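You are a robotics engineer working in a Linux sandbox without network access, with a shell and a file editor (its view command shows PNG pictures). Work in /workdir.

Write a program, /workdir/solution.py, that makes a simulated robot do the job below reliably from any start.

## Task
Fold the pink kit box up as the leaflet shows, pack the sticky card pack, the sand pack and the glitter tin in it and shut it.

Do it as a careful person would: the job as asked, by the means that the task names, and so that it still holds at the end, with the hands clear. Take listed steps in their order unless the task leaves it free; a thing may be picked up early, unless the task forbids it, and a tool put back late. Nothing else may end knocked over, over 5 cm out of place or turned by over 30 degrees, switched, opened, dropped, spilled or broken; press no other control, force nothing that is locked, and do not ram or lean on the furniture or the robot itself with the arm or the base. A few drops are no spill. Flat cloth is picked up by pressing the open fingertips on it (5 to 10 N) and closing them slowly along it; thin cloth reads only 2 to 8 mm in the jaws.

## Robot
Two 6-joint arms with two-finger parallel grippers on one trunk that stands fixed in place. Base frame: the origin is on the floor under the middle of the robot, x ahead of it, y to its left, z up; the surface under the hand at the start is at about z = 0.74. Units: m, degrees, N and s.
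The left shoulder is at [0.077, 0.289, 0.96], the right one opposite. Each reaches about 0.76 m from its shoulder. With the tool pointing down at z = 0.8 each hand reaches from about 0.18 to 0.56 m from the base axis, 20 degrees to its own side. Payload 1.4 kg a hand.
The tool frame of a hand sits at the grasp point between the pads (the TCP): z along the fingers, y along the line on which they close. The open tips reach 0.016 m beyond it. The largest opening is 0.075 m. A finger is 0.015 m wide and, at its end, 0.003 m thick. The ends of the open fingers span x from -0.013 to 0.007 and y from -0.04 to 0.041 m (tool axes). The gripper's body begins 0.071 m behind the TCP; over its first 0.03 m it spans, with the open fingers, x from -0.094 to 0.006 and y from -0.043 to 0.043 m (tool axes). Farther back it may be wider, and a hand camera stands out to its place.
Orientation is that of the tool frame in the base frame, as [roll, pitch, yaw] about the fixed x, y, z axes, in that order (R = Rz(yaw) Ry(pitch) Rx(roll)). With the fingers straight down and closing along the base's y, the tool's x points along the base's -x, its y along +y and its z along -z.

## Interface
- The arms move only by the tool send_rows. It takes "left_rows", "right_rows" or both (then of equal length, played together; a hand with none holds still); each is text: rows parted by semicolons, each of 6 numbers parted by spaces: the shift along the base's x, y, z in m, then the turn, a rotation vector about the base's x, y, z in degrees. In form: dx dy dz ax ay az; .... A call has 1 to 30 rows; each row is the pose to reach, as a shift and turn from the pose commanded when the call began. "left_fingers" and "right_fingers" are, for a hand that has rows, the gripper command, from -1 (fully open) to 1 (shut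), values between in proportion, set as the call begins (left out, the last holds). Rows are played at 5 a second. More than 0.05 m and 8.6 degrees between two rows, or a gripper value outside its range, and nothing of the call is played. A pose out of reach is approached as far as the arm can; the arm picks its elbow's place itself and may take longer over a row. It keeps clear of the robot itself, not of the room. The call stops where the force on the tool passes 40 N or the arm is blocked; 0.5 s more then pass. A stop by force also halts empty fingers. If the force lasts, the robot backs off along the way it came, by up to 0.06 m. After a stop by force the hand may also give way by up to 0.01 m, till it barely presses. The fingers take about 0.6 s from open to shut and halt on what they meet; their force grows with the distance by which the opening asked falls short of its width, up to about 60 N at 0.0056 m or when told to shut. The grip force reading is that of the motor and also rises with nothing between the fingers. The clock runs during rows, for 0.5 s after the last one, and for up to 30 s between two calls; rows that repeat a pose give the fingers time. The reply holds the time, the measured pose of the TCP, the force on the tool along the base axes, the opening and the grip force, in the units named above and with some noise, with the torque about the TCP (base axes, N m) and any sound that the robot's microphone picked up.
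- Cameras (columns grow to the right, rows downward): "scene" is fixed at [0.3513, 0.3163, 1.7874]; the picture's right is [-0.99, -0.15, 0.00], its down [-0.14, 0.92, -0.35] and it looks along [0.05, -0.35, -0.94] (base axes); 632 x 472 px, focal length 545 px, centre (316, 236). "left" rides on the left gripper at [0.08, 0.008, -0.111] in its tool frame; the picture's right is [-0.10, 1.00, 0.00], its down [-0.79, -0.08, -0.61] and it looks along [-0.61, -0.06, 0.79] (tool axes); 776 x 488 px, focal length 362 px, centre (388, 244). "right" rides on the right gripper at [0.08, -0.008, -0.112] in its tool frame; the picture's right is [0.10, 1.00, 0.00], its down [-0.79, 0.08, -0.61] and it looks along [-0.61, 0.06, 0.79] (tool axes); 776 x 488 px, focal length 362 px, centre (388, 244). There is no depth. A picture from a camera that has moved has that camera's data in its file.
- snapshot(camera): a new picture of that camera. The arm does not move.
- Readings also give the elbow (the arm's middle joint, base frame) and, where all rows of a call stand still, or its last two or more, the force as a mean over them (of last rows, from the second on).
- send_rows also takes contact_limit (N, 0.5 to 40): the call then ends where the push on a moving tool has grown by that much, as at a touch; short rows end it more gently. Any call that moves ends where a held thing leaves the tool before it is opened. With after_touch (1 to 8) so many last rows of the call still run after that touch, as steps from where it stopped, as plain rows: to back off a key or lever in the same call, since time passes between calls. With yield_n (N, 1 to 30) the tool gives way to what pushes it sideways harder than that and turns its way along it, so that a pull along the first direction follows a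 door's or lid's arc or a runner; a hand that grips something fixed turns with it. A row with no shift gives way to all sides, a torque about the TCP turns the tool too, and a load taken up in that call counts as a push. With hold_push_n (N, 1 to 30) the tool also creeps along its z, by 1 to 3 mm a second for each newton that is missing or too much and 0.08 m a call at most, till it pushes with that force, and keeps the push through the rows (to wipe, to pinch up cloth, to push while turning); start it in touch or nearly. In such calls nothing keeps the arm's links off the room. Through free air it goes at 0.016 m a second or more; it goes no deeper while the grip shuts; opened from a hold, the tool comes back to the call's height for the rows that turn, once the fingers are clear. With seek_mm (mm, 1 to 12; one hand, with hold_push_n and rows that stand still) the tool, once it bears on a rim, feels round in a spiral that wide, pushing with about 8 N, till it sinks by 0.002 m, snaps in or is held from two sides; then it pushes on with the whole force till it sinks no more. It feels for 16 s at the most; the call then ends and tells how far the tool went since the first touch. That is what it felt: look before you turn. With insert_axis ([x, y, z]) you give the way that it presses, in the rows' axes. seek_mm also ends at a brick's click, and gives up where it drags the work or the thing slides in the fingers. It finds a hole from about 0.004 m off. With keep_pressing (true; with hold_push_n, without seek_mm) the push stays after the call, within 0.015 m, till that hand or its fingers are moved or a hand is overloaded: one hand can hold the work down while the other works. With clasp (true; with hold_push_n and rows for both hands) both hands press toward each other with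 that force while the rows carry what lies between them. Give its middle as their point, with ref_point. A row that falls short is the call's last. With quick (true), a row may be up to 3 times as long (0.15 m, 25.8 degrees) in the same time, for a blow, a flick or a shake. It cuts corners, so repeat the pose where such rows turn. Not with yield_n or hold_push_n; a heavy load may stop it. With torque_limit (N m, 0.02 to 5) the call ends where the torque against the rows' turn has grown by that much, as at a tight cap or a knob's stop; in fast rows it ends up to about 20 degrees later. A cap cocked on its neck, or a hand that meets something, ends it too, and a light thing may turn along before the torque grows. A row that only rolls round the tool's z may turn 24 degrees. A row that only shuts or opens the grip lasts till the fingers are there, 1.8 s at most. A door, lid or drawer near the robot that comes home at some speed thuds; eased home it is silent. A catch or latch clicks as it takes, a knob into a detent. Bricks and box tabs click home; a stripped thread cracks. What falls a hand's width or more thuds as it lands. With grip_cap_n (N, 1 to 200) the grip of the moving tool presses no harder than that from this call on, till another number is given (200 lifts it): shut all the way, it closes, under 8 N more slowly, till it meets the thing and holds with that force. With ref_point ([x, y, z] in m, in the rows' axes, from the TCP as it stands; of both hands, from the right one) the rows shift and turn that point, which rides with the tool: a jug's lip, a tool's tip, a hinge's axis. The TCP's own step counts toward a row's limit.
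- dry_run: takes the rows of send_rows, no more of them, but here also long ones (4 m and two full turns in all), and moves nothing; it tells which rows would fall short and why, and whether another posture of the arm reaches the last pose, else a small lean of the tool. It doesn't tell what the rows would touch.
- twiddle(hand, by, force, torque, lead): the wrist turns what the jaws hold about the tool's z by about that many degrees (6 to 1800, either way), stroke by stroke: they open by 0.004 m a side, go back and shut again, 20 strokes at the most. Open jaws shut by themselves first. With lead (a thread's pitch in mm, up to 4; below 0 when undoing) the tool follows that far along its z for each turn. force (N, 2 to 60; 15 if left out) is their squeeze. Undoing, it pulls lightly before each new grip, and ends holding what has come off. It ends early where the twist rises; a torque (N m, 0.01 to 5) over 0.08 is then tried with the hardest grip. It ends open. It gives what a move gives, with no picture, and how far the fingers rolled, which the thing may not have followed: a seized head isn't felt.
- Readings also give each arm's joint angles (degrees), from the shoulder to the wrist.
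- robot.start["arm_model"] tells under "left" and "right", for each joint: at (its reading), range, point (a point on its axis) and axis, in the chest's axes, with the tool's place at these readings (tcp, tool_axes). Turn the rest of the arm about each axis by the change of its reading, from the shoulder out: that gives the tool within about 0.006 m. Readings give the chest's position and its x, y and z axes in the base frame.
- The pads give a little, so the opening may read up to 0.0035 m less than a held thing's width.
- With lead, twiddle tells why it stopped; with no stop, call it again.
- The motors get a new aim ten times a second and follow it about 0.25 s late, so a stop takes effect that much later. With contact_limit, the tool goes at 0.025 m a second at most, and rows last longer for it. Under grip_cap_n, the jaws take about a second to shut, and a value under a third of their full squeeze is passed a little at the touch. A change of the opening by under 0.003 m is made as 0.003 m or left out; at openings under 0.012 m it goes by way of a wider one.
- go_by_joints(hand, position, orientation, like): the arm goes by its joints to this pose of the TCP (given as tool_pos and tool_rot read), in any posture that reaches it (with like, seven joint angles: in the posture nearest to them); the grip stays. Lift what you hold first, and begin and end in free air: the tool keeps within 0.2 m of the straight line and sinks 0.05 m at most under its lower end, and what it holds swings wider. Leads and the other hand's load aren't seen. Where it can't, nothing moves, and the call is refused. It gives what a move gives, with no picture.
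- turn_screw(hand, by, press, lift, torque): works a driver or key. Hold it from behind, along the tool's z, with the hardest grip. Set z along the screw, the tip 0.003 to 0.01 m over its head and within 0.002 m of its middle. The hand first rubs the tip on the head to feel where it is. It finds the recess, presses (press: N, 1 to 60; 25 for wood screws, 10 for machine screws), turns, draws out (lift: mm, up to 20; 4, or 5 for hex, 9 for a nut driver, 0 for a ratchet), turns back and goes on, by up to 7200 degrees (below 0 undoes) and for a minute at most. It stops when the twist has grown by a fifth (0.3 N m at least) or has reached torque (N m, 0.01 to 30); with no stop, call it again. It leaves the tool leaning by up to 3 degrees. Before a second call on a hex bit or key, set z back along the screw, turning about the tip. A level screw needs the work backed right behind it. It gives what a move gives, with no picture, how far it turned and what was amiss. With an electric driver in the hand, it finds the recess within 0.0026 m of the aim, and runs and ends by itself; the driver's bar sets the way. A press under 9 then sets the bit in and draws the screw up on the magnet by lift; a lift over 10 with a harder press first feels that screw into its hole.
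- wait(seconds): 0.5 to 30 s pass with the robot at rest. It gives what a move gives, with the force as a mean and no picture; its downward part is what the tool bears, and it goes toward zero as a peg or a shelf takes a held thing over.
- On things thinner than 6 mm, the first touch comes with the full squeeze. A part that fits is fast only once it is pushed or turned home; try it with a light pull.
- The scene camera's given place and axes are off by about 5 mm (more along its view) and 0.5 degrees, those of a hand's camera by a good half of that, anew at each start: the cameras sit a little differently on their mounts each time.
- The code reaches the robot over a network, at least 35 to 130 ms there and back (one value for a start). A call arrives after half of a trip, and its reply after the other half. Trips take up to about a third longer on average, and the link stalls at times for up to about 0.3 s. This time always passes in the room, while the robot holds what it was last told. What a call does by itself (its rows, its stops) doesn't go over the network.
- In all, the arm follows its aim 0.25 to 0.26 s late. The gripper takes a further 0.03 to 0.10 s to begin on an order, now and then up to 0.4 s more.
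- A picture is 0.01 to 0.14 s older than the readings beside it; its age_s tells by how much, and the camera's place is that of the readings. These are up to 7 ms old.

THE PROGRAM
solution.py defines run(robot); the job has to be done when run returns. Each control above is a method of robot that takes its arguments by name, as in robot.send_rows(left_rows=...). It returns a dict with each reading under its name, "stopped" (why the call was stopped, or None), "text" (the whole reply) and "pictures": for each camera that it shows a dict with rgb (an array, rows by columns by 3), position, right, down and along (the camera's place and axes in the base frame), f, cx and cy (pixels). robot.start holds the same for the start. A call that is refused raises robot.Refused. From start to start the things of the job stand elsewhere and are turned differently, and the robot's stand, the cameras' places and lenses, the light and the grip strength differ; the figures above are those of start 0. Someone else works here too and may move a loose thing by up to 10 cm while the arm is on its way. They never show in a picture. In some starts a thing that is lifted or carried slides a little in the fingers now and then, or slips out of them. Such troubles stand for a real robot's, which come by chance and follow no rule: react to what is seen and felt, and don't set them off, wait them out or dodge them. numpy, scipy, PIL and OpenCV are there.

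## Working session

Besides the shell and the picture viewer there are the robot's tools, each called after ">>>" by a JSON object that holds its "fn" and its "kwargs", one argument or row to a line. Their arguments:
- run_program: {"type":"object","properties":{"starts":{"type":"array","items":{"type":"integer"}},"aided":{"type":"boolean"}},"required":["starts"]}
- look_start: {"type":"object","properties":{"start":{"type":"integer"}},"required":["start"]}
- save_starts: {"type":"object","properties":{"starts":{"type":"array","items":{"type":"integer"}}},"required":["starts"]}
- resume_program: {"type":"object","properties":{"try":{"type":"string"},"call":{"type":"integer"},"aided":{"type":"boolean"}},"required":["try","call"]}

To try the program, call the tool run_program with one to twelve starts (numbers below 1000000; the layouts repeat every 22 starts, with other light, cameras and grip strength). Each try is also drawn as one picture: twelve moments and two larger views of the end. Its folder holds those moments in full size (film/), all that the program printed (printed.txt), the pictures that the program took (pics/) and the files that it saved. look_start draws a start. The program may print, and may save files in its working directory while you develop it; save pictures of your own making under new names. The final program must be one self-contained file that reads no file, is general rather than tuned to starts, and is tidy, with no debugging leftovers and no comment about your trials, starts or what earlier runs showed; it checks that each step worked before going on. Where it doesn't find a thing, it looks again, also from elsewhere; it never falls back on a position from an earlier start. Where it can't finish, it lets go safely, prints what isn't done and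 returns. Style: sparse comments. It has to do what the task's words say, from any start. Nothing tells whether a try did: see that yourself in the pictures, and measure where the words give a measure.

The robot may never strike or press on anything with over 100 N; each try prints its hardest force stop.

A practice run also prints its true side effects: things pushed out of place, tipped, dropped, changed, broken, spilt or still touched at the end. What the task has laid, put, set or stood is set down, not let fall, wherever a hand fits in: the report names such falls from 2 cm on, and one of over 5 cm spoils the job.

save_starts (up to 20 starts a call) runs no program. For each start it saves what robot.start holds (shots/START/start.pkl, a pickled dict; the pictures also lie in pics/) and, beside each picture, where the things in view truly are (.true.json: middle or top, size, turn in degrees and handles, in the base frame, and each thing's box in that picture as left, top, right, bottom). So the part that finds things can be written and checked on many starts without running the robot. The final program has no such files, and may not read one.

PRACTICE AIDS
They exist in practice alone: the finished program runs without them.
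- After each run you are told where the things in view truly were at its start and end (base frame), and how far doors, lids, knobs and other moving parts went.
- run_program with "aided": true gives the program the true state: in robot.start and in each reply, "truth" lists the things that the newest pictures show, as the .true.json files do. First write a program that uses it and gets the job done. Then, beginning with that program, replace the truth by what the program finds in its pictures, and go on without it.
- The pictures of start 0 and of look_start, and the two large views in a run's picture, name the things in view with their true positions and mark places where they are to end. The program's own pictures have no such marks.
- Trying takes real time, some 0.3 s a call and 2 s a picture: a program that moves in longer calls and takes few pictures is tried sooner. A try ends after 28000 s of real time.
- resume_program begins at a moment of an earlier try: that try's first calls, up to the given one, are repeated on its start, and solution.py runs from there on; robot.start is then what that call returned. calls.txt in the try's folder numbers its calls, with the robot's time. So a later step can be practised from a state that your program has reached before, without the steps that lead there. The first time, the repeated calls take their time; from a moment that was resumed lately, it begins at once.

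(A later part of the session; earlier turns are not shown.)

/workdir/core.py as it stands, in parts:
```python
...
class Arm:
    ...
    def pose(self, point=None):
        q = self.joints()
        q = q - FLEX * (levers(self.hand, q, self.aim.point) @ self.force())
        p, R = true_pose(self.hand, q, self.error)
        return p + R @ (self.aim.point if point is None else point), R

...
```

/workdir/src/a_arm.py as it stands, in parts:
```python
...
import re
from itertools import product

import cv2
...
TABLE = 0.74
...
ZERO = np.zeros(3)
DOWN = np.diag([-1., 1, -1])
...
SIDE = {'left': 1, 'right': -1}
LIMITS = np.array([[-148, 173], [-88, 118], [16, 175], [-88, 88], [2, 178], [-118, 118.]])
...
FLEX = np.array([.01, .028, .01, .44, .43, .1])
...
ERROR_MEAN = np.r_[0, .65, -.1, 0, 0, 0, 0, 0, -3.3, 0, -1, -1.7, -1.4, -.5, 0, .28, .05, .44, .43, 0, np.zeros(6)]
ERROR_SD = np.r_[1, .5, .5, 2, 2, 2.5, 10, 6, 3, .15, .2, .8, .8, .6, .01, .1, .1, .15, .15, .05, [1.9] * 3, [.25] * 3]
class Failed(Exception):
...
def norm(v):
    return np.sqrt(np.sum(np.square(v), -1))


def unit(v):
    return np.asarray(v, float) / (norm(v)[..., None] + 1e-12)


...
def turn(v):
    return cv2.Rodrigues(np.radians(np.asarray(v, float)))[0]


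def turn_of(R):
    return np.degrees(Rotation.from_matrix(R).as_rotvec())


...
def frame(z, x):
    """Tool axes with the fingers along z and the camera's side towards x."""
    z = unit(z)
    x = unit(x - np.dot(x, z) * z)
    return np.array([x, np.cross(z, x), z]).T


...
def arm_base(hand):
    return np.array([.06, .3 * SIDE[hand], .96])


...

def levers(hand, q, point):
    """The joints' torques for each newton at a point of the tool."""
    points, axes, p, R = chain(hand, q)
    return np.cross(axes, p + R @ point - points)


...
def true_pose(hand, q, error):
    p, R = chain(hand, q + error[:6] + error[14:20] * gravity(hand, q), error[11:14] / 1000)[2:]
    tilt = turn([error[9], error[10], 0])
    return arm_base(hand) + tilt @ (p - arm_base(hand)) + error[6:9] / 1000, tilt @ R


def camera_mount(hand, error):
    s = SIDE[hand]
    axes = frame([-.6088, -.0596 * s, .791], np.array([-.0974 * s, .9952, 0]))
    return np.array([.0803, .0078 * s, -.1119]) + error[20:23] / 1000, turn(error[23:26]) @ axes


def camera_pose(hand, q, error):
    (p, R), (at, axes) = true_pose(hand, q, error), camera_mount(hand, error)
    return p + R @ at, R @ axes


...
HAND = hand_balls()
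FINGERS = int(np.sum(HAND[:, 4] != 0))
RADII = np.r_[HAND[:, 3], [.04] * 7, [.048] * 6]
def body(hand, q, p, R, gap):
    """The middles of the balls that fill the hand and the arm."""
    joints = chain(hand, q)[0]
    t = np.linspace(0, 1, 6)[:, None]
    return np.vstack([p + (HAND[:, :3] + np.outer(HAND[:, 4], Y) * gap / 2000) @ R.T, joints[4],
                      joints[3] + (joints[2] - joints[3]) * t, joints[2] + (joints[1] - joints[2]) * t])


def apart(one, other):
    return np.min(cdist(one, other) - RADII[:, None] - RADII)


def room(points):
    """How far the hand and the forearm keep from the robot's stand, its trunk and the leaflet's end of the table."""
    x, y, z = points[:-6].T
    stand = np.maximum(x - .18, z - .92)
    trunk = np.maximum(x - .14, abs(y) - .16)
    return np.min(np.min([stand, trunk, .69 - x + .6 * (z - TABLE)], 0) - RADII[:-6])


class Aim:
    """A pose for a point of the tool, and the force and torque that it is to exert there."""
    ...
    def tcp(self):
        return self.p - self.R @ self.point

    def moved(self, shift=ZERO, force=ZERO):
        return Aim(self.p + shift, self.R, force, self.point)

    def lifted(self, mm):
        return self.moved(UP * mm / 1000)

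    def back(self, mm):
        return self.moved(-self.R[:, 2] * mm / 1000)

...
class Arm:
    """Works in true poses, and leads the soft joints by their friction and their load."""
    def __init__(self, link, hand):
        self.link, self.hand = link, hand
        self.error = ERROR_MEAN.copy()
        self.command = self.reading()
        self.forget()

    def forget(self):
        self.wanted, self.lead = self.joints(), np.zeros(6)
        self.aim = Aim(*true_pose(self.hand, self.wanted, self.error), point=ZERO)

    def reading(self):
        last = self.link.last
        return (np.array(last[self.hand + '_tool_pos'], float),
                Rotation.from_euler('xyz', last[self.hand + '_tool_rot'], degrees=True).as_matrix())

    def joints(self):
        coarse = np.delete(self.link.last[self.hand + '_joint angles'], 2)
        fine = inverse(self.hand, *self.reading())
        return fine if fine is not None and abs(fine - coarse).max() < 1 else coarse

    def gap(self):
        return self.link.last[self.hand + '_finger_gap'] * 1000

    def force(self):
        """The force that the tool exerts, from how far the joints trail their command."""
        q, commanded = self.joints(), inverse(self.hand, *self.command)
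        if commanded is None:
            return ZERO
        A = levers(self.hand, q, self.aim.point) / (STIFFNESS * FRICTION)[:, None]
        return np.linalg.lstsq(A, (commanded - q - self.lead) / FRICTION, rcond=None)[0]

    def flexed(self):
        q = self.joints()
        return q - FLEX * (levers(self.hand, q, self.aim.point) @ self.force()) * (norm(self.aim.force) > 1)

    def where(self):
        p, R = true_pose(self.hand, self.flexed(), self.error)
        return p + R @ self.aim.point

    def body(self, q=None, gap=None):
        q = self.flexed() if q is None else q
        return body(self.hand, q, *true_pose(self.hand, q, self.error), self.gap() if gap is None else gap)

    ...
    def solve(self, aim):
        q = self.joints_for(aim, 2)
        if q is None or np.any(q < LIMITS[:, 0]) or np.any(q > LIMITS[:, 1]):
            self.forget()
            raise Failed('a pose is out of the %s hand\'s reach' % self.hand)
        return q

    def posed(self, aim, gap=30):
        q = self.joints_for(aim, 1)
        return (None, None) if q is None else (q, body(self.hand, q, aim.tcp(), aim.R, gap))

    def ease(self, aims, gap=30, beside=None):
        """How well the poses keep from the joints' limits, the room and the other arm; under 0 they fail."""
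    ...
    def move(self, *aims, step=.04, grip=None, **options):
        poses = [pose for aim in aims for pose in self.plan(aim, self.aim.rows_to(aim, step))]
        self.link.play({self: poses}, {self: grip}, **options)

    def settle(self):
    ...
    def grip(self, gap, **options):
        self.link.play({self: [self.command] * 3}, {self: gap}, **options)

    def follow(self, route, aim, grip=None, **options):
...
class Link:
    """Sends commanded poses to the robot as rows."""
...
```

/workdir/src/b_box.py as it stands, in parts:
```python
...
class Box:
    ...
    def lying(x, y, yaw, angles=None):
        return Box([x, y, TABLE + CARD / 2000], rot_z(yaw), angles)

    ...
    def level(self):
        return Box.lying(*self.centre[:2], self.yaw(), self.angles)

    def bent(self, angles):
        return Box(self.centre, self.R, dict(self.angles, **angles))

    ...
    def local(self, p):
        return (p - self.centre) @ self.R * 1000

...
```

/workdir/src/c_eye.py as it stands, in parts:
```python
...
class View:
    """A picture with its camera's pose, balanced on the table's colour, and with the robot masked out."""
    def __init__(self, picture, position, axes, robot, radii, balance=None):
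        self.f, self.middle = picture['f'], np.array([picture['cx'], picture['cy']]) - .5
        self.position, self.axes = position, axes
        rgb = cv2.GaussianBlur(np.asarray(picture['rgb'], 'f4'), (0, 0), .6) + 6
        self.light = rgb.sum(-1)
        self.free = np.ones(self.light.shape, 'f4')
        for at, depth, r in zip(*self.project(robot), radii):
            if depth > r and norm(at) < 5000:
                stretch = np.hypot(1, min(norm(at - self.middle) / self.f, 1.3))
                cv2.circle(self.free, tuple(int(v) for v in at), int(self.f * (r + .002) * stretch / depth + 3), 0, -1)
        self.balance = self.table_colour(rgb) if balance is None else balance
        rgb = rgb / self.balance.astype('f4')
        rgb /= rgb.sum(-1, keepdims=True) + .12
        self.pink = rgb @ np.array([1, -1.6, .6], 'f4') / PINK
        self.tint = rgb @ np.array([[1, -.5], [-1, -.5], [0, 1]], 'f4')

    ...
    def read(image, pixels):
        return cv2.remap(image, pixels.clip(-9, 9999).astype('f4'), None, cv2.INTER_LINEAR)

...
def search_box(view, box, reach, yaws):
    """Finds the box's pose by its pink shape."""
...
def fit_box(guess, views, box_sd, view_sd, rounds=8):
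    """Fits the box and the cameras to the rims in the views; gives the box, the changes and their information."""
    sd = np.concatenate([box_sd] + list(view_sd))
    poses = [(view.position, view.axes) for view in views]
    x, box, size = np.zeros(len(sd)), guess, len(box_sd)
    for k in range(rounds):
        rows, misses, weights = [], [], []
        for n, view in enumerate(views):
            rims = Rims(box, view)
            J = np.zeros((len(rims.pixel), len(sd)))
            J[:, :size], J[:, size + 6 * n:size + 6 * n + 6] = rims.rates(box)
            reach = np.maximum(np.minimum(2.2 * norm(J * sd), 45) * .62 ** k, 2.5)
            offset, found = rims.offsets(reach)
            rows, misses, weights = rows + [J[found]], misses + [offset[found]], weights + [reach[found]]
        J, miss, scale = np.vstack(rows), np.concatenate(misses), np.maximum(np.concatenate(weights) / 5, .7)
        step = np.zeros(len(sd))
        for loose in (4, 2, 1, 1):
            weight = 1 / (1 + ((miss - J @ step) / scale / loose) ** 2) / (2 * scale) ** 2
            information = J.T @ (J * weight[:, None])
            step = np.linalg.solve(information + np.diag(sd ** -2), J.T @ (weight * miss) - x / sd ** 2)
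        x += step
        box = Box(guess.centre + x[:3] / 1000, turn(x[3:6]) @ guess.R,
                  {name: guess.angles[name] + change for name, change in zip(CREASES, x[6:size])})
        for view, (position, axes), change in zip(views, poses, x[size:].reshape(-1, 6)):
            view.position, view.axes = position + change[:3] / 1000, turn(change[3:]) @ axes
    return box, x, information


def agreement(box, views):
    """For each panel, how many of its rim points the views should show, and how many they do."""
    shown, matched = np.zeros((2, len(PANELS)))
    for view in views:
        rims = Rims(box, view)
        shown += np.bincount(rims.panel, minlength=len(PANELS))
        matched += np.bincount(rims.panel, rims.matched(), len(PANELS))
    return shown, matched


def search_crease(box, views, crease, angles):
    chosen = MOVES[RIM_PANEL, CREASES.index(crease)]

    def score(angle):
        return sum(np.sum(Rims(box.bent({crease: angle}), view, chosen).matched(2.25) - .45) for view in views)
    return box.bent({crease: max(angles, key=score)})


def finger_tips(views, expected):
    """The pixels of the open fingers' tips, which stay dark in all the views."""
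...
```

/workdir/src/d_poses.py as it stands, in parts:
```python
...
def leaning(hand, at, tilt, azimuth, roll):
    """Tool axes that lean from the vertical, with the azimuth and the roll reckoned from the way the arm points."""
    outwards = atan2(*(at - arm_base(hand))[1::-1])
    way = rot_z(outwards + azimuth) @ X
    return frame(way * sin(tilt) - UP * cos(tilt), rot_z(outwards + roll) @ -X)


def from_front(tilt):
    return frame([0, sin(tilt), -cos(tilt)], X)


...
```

```bash
cd /workdir; python3 - <<'E'
s=open('src/a_arm.py').read()
s=s.replace('''    def flexed(self):
        q = self.joints()
        return q - FLEX * (levers(self.hand, q, self.aim.point) @ self.force()) * (norm(self.aim.force) > 1)

    def where(self):
        p, R = true_pose(self.hand, self.flexed(), self.error)
        return p + R @ self.aim.point
''','''    def flexed(self, touching=False):
        q = self.joints()
        if touching or norm(self.aim.force) > 1:
            return q - FLEX * (levers(self.hand, q, self.aim.point) @ self.force())
        return q

    def where(self):
        p, R = true_pose(self.hand, self.flexed(True), self.error)
        return p + R @ self.aim.point

    def take_aim(self, aim):
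        """Goes on from this aim, where the tool already is."""
        self.aim, self.wanted = aim, self.solve(aim)
''')
s=s.replace('''        self.error = ERROR_MEAN.copy()
        self.command = self.reading()
''','''        self.error = ERROR_MEAN.copy()
        self.command = self.reading()
''')
open('src/a_arm.py','w').write(s)
s=open('src/c_eye.py').read()
s=s.replace('''        self.position, self.axes = position, axes
        rgb''','''        self.position, self.axes = self.given = position, axes
        rgb''')
s=s.replace('''    poses = [(view.position, view.axes) for view in views]
    x, box, size = np.zeros(len(sd)), guess, len(box_sd)
''','''    for view in views:
        view.position, view.axes = view.given
    x, box, size = np.zeros(len(sd)), guess, len(box_sd)
''')
s=s.replace('''        for view, (position, axes), change in zip(views, poses, x[size:].reshape(-1, 6)):
            view.position, view.axes = position + change[:3] / 1000, turn(change[3:]) @ axes
''','''        for view, change in zip(views, x[size:].reshape(-1, 6)):
            view.position, view.axes = view.given[0] + change[:3] / 1000, turn(change[3:]) @ view.given[1]
''')
open('src/c_eye.py','w').write(s)
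s=open('src/d_poses.py').read()
s=s.replace('''

def from_front(tilt):''','''

def watching(hand, target, distance, axes):
    """The pose that shows the target in the part of the hand's picture that the fingers leave free."""
    at, camera = camera_mount(hand, ERROR_MEAN)
    return Aim(target - axes @ (camera @ unit([0, -.3, 1]) * distance + at), axes, point=ZERO)


def from_front(tilt):''')
open('src/d_poses.py','w').write(s)
E
cat > src/e_sight.py <<'E'


FIXED = np.full(6 + len(CREASES), .001)


def share(box, views):
    shown, matched = agreement(box, views)
    return matched.sum() / max(shown.sum(), 25)


class Sight:
    """Takes the pictures, and learns from views of the flat blank how the arms and the cameras truly stand."""

    def __init__(self, link, arms):
        self.link, self.arms, self.balance = link, arms, {}
        scene = link.robot.start['pictures']['scene']
        self.scene = np.array(scene['position']), np.transpose([scene[axis] for axis in ('right', 'down', 'along')])
        # Both arms' errors, the scene camera's shift and turn, and the blank's pose.
        self.state = np.r_[ERROR_MEAN, ERROR_MEAN, np.zeros(9)]
        self.spread = np.diag(np.r_[ERROR_SD, ERROR_SD, 4, 4, 7, .4, .4, .4, 1, 1, 1] ** 2)

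    def error(self, arm, state):
        return state[26 * self.arms.index(arm):][:26]

    def camera(self, arm, q, state):
        if arm is None:
            return self.scene[0] + state[52:55] / 1000, turn(state[55:58]) @ self.scene[1]
        return camera_pose(arm.hand, q, self.error(arm, state))

    def blank(self, state):
        return Box.lying(*state[58:60] / 1000, state[60])

    def view(self, arm=None):
        name, q = (arm.hand, arm.flexed()) if arm else ('scene', None)
        view = View(self.link.robot.snapshot(camera=name)['pictures'][name], *self.camera(arm, q, self.state),
                    np.vstack([each.body() for each in self.arms]), np.tile(RADII, 2), self.balance.get(name))
        self.balance[name], view.arm, view.q = view.balance, arm, q
        return view

    def slopes(self, residual, state):
        miss = residual(state)
        return miss, np.transpose([(miss - residual(state + step)) * 100 for step in np.eye(len(state)) / 100])

    def update(self, residual, noise):
        state = self.state
        for _ in range(3):
            miss, J = self.slopes(residual, state)
            miss = miss + J @ (state - self.state)
            weight = np.linalg.inv(J @ self.spread @ J.T + noise)
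            gain = self.spread @ J.T @ weight
            state = self.state + gain @ miss
        if miss @ weight @ miss > 60:
            return False
        self.state, self.spread = state, self.spread - gain @ J @ self.spread
        for arm in self.arms:
            arm.error = self.error(arm, state)
            arm.aim = Aim(*true_pose(arm.hand, arm.wanted, arm.error), point=ZERO)
        return True

    def place_blank(self, box):
        self.state[58:] = *box.centre[:2] * 1000, box.yaw()
        self.spread[58:], self.spread[:, 58:] = 0, 0
        self.spread[58:, 58:] = np.diag([900, 900, 50])

    def learn(self, view):
        """Learns from where a view shows the blank; tells whether it did show it about there."""
        blank = self.blank(self.state)

        def residual(state):
            now, (position, axes) = self.blank(state), self.camera(view.arm, view.q, state)
            return np.r_[(now.at(blank.local(view.position)) - position) * 1000,
                         turn_of(now.R @ blank.R.T @ view.axes @ axes.T)]
        view.position, view.axes = view.given = self.camera(view.arm, view.q, self.state)
        J = self.slopes(residual, self.state)[1]
        sd = np.sqrt(np.diag(J @ self.spread @ J.T)).clip(max=[12] * 3 + [3] * 3) + np.repeat([4, .8], 3)
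        if view.arm and sd[3:].max() > 2.2:
            seen = search_box(view, blank, .06, blank.yaw() + np.arange(-12, 13, 3))
            view.given = blank.at(seen.local(view.position)), blank.R @ seen.R.T @ view.axes
        information = fit_box(blank, [view], FIXED, [sd], 10)[2][-6:, -6:]
        noise = np.linalg.inv(information + np.diag((3 * sd) ** -2)) + np.diag(np.repeat([.4, .1], 3) ** 2)
        return share(blank, [view]) > .6 and self.update(residual, noise)

    def learn_mount(self, arm, views):
        """Learns from the open fingers' tips how the camera sits on the hand."""
        def tips(state):
            at, axes = camera_mount(arm.hand, self.error(arm, state))
            points = (np.array([[.0048, -.0399, .0149], [.0048, .0399, .0149]]) - at) @ axes
            return points[:, :2] / points[:, 2:] * views[0].f + views[0].middle
        seen = finger_tips(views, tips(self.state))
        self.update(lambda state: (seen - tips(state)).ravel(), np.eye(4) * .7)

    def fit(self, guess, views, changed, moved):
        sd = np.r_[moved, moved, .3, .4, .4, moved / 2, [10 if crease in changed else 1.5 for crease in CREASES]]
        shakes = [np.repeat([.7, .12] if view.arm else [1.5, .06], 3) for view in views]
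        return fit_box(guess, views, sd, shakes)[0]

    def find(self, guess, views, changed=(), moved=5):
        """The box as the views show it, or None."""
        box = self.fit(guess, views, changed, moved)
        if share(box, views) < .6 and not all(view.arm for view in views):
            for view in views:
                view.position, view.axes = view.given
            found = [self.fit(search_box(view, guess, .16, guess.yaw() + np.arange(-60, 61, 5)), views, changed, 6)
                     for view in views]
            box = self.fit(max(found + [box], key=lambda each: share(each, views)), views, changed, 2)
        for crease in CREASES:
            shown, matched = [count[MOVES[:, CREASES.index(crease)]].sum() for count in agreement(box, views)]
            if shown >= 8 and matched < .45 * shown:
                other = search_crease(box, views, crease, range(-5, 131, 3))
                if share(other, views) > share(box, views):
                    box = self.fit(other, views, [crease], 2)
        return box.level() if share(box, views) > .55 else None
E
cat > src/f_bench.py <<'E'


# The part of the table that the box may sweep, and the places for the work on it.
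ZONE = np.array([[.15, -.36], [.61, .29]])
MIDDLE = (.415, -.015, 180)
WING_PLACE = {-1: (.48, -.01, 148), 1: (.49, .06, 172)}


def zoned(box, corners):
    """The box shifted by the least into the zone."""
    points = (box.centre + corners @ box.R.T)[:, :2]
    shift = (ZONE[0] - points.min(0)).clip(min=0) + (ZONE[1] - points.max(0)).clip(max=0)
    return Box(box.centre + np.r_[shift, 0], box.R, box.angles)


class Bench:
    """The arms at the table: their ways through free air, their looks and their touches."""

    def __init__(self, robot):
        self.link = Link(robot)
        self.arms = self.left, self.right = [Arm(self.link, hand) for hand in SIDE]
        self.sight = Sight(self.link, self.arms)
        self.box, self.changed, self.items = None, set(), {}
        self.random = np.random.default_rng(0)

    def other(self, arm):
        return self.left if arm is self.right else self.right

    def resting(self, arm):
        axes = frame([.13, -.4 * SIDE[arm.hand], -.9], np.array([-.3, SIDE[arm.hand], 0]))
        return Aim([.33, .3 * SIDE[arm.hand], .95], axes, point=ZERO)

    def aside(self, arm):
        return Aim([.25, .52 * SIDE[arm.hand], .97], DOWN, point=ZERO)

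    def way(self, arm, aim, gap):
        """Joint angles that lead to the aim clear of everything."""
        beside, ends = self.other(arm).body(), [arm.wanted, arm.solve(aim)]

        def clearances(q):
            points = arm.body(q, gap)
            box = np.min(self.box.distance(points) - RADII) if self.box else 1
            return points, np.array([room(points) + .01, np.min(points[:, 2] - RADII) - TABLE - .015,
                                     apart(points, beside) - .015, box])
        tight = [clearances(q) for q in ends]

        @cache
        def clear(a, b):
            count = int(abs(nodes[b] - nodes[a]).max() / 2) + 2
            for t in self.random.permutation(count + 1) / count:
                points, gaps = clearances(nodes[a] + (nodes[b] - nodes[a]) * t)
                need = np.min([least - .002 + .12 * norm(points - at)[:FINGERS].min() for at, least in tight], 0)
                if np.any(gaps < need.clip(max=.014)):
                    return False
            return True
        vias = [self.resting(arm), self.aside(arm)]
        for end in (arm.aim, aim):
            vias += [end.lifted(40), end.lifted(90), end.back(45), end.back(45).lifted(60)]
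            vias += [Aim(np.r_[end.p[:2] * share + arm_base(arm.hand)[:2] * (1 - share), z],
                         leaning(arm.hand, end.p, 25, 0, 0)) for share, z in product((.75, 1), (.9, 1))]
        nodes = ends + [q for q in map(arm.joints_for, vias) if q is not None and within_limits(q)]
        others = range(2, len(nodes))
        routes = [(0, *middle, 1) for count in range(4) for middle in permutations(others, count)]
        lengths = cdist(nodes, nodes) + 15
        for route in sorted(routes, key=lambda route: lengths[route[:-1], route[1:]].sum()):
            if all(map(clear, route, route[1:])):
                return [nodes[k] for k in route[1:]]
        raise Failed('the %s hand has no free way' % arm.hand)

    def go(self, arm, aim, grip=None):
        arm.follow(self.way(arm, aim, max(arm.gap(), grip or 0)), aim, grip, grip_cap_n=200)

    def rest(self, *arms):
        for arm in arms:
            if norm(arm.aim.tcp() - self.resting(arm).p) > .03:
                self.go(arm, self.resting(arm))

    def expect(self, angles):
        self.box = self.box.bent(angles)
        self.changed |= set(angles)

    def look(self, *arms, moved=4):
        """Finds the box again in these hands' pictures; None stands for the scene camera."""
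        views = [self.sight.view(arm) for arm in arms]
        box = self.sight.find(self.box, views, self.changed, moved)
        if box is None and None not in arms:
            box = self.sight.find(self.box, views + [self.sight.view()], self.changed, 10)
        if box is None:
            raise Failed('the box isn\'t seen')
        self.box = box

    def inspect(self):
        self.rest(*self.arms)
        self.look(None, *self.arms, moved=8)
        self.changed.clear()

    def reach(self, arm, pose, grip=None):
        """Goes to a pose near the box and looks from there; follows the box if it has been moved."""
        for _ in range(3):
            self.go(arm, pose(), grip)
            self.look(arm)
            if norm(pose().p - arm.aim.p) < .02:
                return
        raise Failed('the box doesn\'t stay in its place')

    def land(self, arm, aim):
        """Lowers the fingers till they bear on what lies about at the aim; gives the aim at that height."""
        arm.move(aim.lifted(6))
        arm.settle()
        arm.move(aim.lifted(-3.5), step=.003)
        for _ in range(5):
            height = arm.where()[2]
            if height - arm.aim.p[2] > .0016:
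                return aim.lifted((height - aim.p[2]) * 1000 + .3)
            arm.move(arm.aim.lifted(-2))
        raise Failed('there is nothing under the fingers')

    def pinch(self, arm, least=1, most=5):
        arm.grip(0)
        if not least < arm.gap() < most:
            raise Failed('the %s hand missed its grip' % arm.hand)

    def release(self, arm, gap=26, back=55):
        arm.move(arm.aim.moved())
        arm.grip(gap, grip_cap_n=200)
        arm.move(arm.aim.back(back))

    def let_go(self):
        """Takes both hands off whatever they touch."""
        for arm in self.arms:
            with suppress(Failed):
                arm.forget()
                if self.box and np.min(self.box.distance(arm.body()) - RADII) < .02 or arm.aim.p[2] < TABLE + .06:
                    arm.move(arm.aim)
                    arm.grip(min(75, arm.gap() + 22), grip_cap_n=200)
                    arm.move(max([arm.aim.back(50), arm.aim.back(30).lifted(35), arm.aim.lifted(50)],
                                 key=lambda aim: arm.ease([aim]) > -3))
        for arm in self.arms:
            with suppress(Failed):
                self.rest(arm)

    def find_blank(self):
        middle = Box.lying(.42, -.03, 0)
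        for arm in (None, *self.arms):
            if arm:
                self.go(arm, self.resting(arm))
            view = self.sight.view(arm)
            box = search_box(view, middle, .24, range(0, 360, 5))
            box = fit_box(box, [view], np.r_[8, 8, FIXED[2:5], 4, FIXED[6:]], [np.repeat([5, 1.5 if arm else .3], 3)])[0]
            if share(box, [view]) > .5:
                self.box = box.level()
                self.sight.place_blank(self.box)
                self.sight.learn(view)
                return view
        raise Failed('the blank isn\'t seen')

    def viewpoints(self, arm, count):
        """Poses that show the blank, with joint angles as unlike as can be."""
        options, beside = [], self.other(arm).body()
        for x, y, distance, tilt, azimuth, roll in self.random.uniform(
                [-50, -80, .2, 0, -100, -100], [50, 170, .36, 55, 100, 100], (500, 6)):
            target = self.box.at((x, y, 0))
            aim = watching(arm.hand, target, distance, leaning(arm.hand, target, tilt, azimuth, roll))
            q, points = arm.posed(aim, 75)
            if (arm.ease([aim], 75, beside) > 8 and np.min(points[:, 2] - RADII) > TABLE + .055
                    and points[len(HAND) - 1, 2] > TABLE + .62 * distance):
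                options.append((q, aim))
        chosen = [max(options, key=lambda option: option[1].p[2] - .2 * option[1].R[2, 2])]
        while len(chosen) < count:
            chosen.append(max(options, key=lambda option: min(norm((option[0] - q) * [2, 2, 2, 1, 1, .6]) for q, _ in chosen)))
        return [aim for _, aim in chosen]

    def survey(self):
        for arm in self.arms:
            self.go(arm, self.aside(arm), 75)
        for arm in self.arms:
            self.sight.view(arm)
        self.find_blank()
        for arm in self.arms:
            views, learned = [], 0
            for aim in self.viewpoints(arm, 11):
                with suppress(Failed):
                    self.go(arm, aim)
                    arm.settle()
                    views.append(self.sight.view(arm))
                    if self.sight.learn(views[-1]):
                        learned += 1
                    else:
                        self.go(arm, self.aside(arm))
                        self.find_blank()
                if learned == 7:
                    break
            if learned < 4:
                raise Failed('the %s hand\'s camera doesn\'t show the blank' % arm.hand)
            self.sight.learn_mount(arm, views)
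            self.box = self.sight.blank(self.sight.state)
            self.go(arm, self.aside(arm))
E
python3 - <<'E'
s=open('/workdir/src/a_arm.py').read()
s=s.replace('''from itertools import product
''','''from contextlib import suppress
from functools import cache
from itertools import permutations, product
''')
s=s.replace('''def levers(hand''','''def within_limits(q):
    return q is not None and np.all(q > LIMITS[:, 0]) and np.all(q < LIMITS[:, 1])


def levers(hand''')
s=s.replace("if q is None or np.any(q < LIMITS[:, 0]) or np.any(q > LIMITS[:, 1]):","if not within_limits(q):")
open('/workdir/src/a_arm.py','w').write(s)
s=open('/workdir/src/f_bench.py').read()
s=s.replace("if q is not None and within_limits(q)","if within_limits(q)").replace("end.p[:2] * share + arm_base(arm.hand)[:2] * (1 - share)","end.p[:2] * part + arm_base(arm.hand)[:2] * (1 - part)").replace("for share, z in","for part, z in")
open('/workdir/src/f_bench.py','w').write(s)
E
python3 --version
```

```text
Python 3.13.15
```

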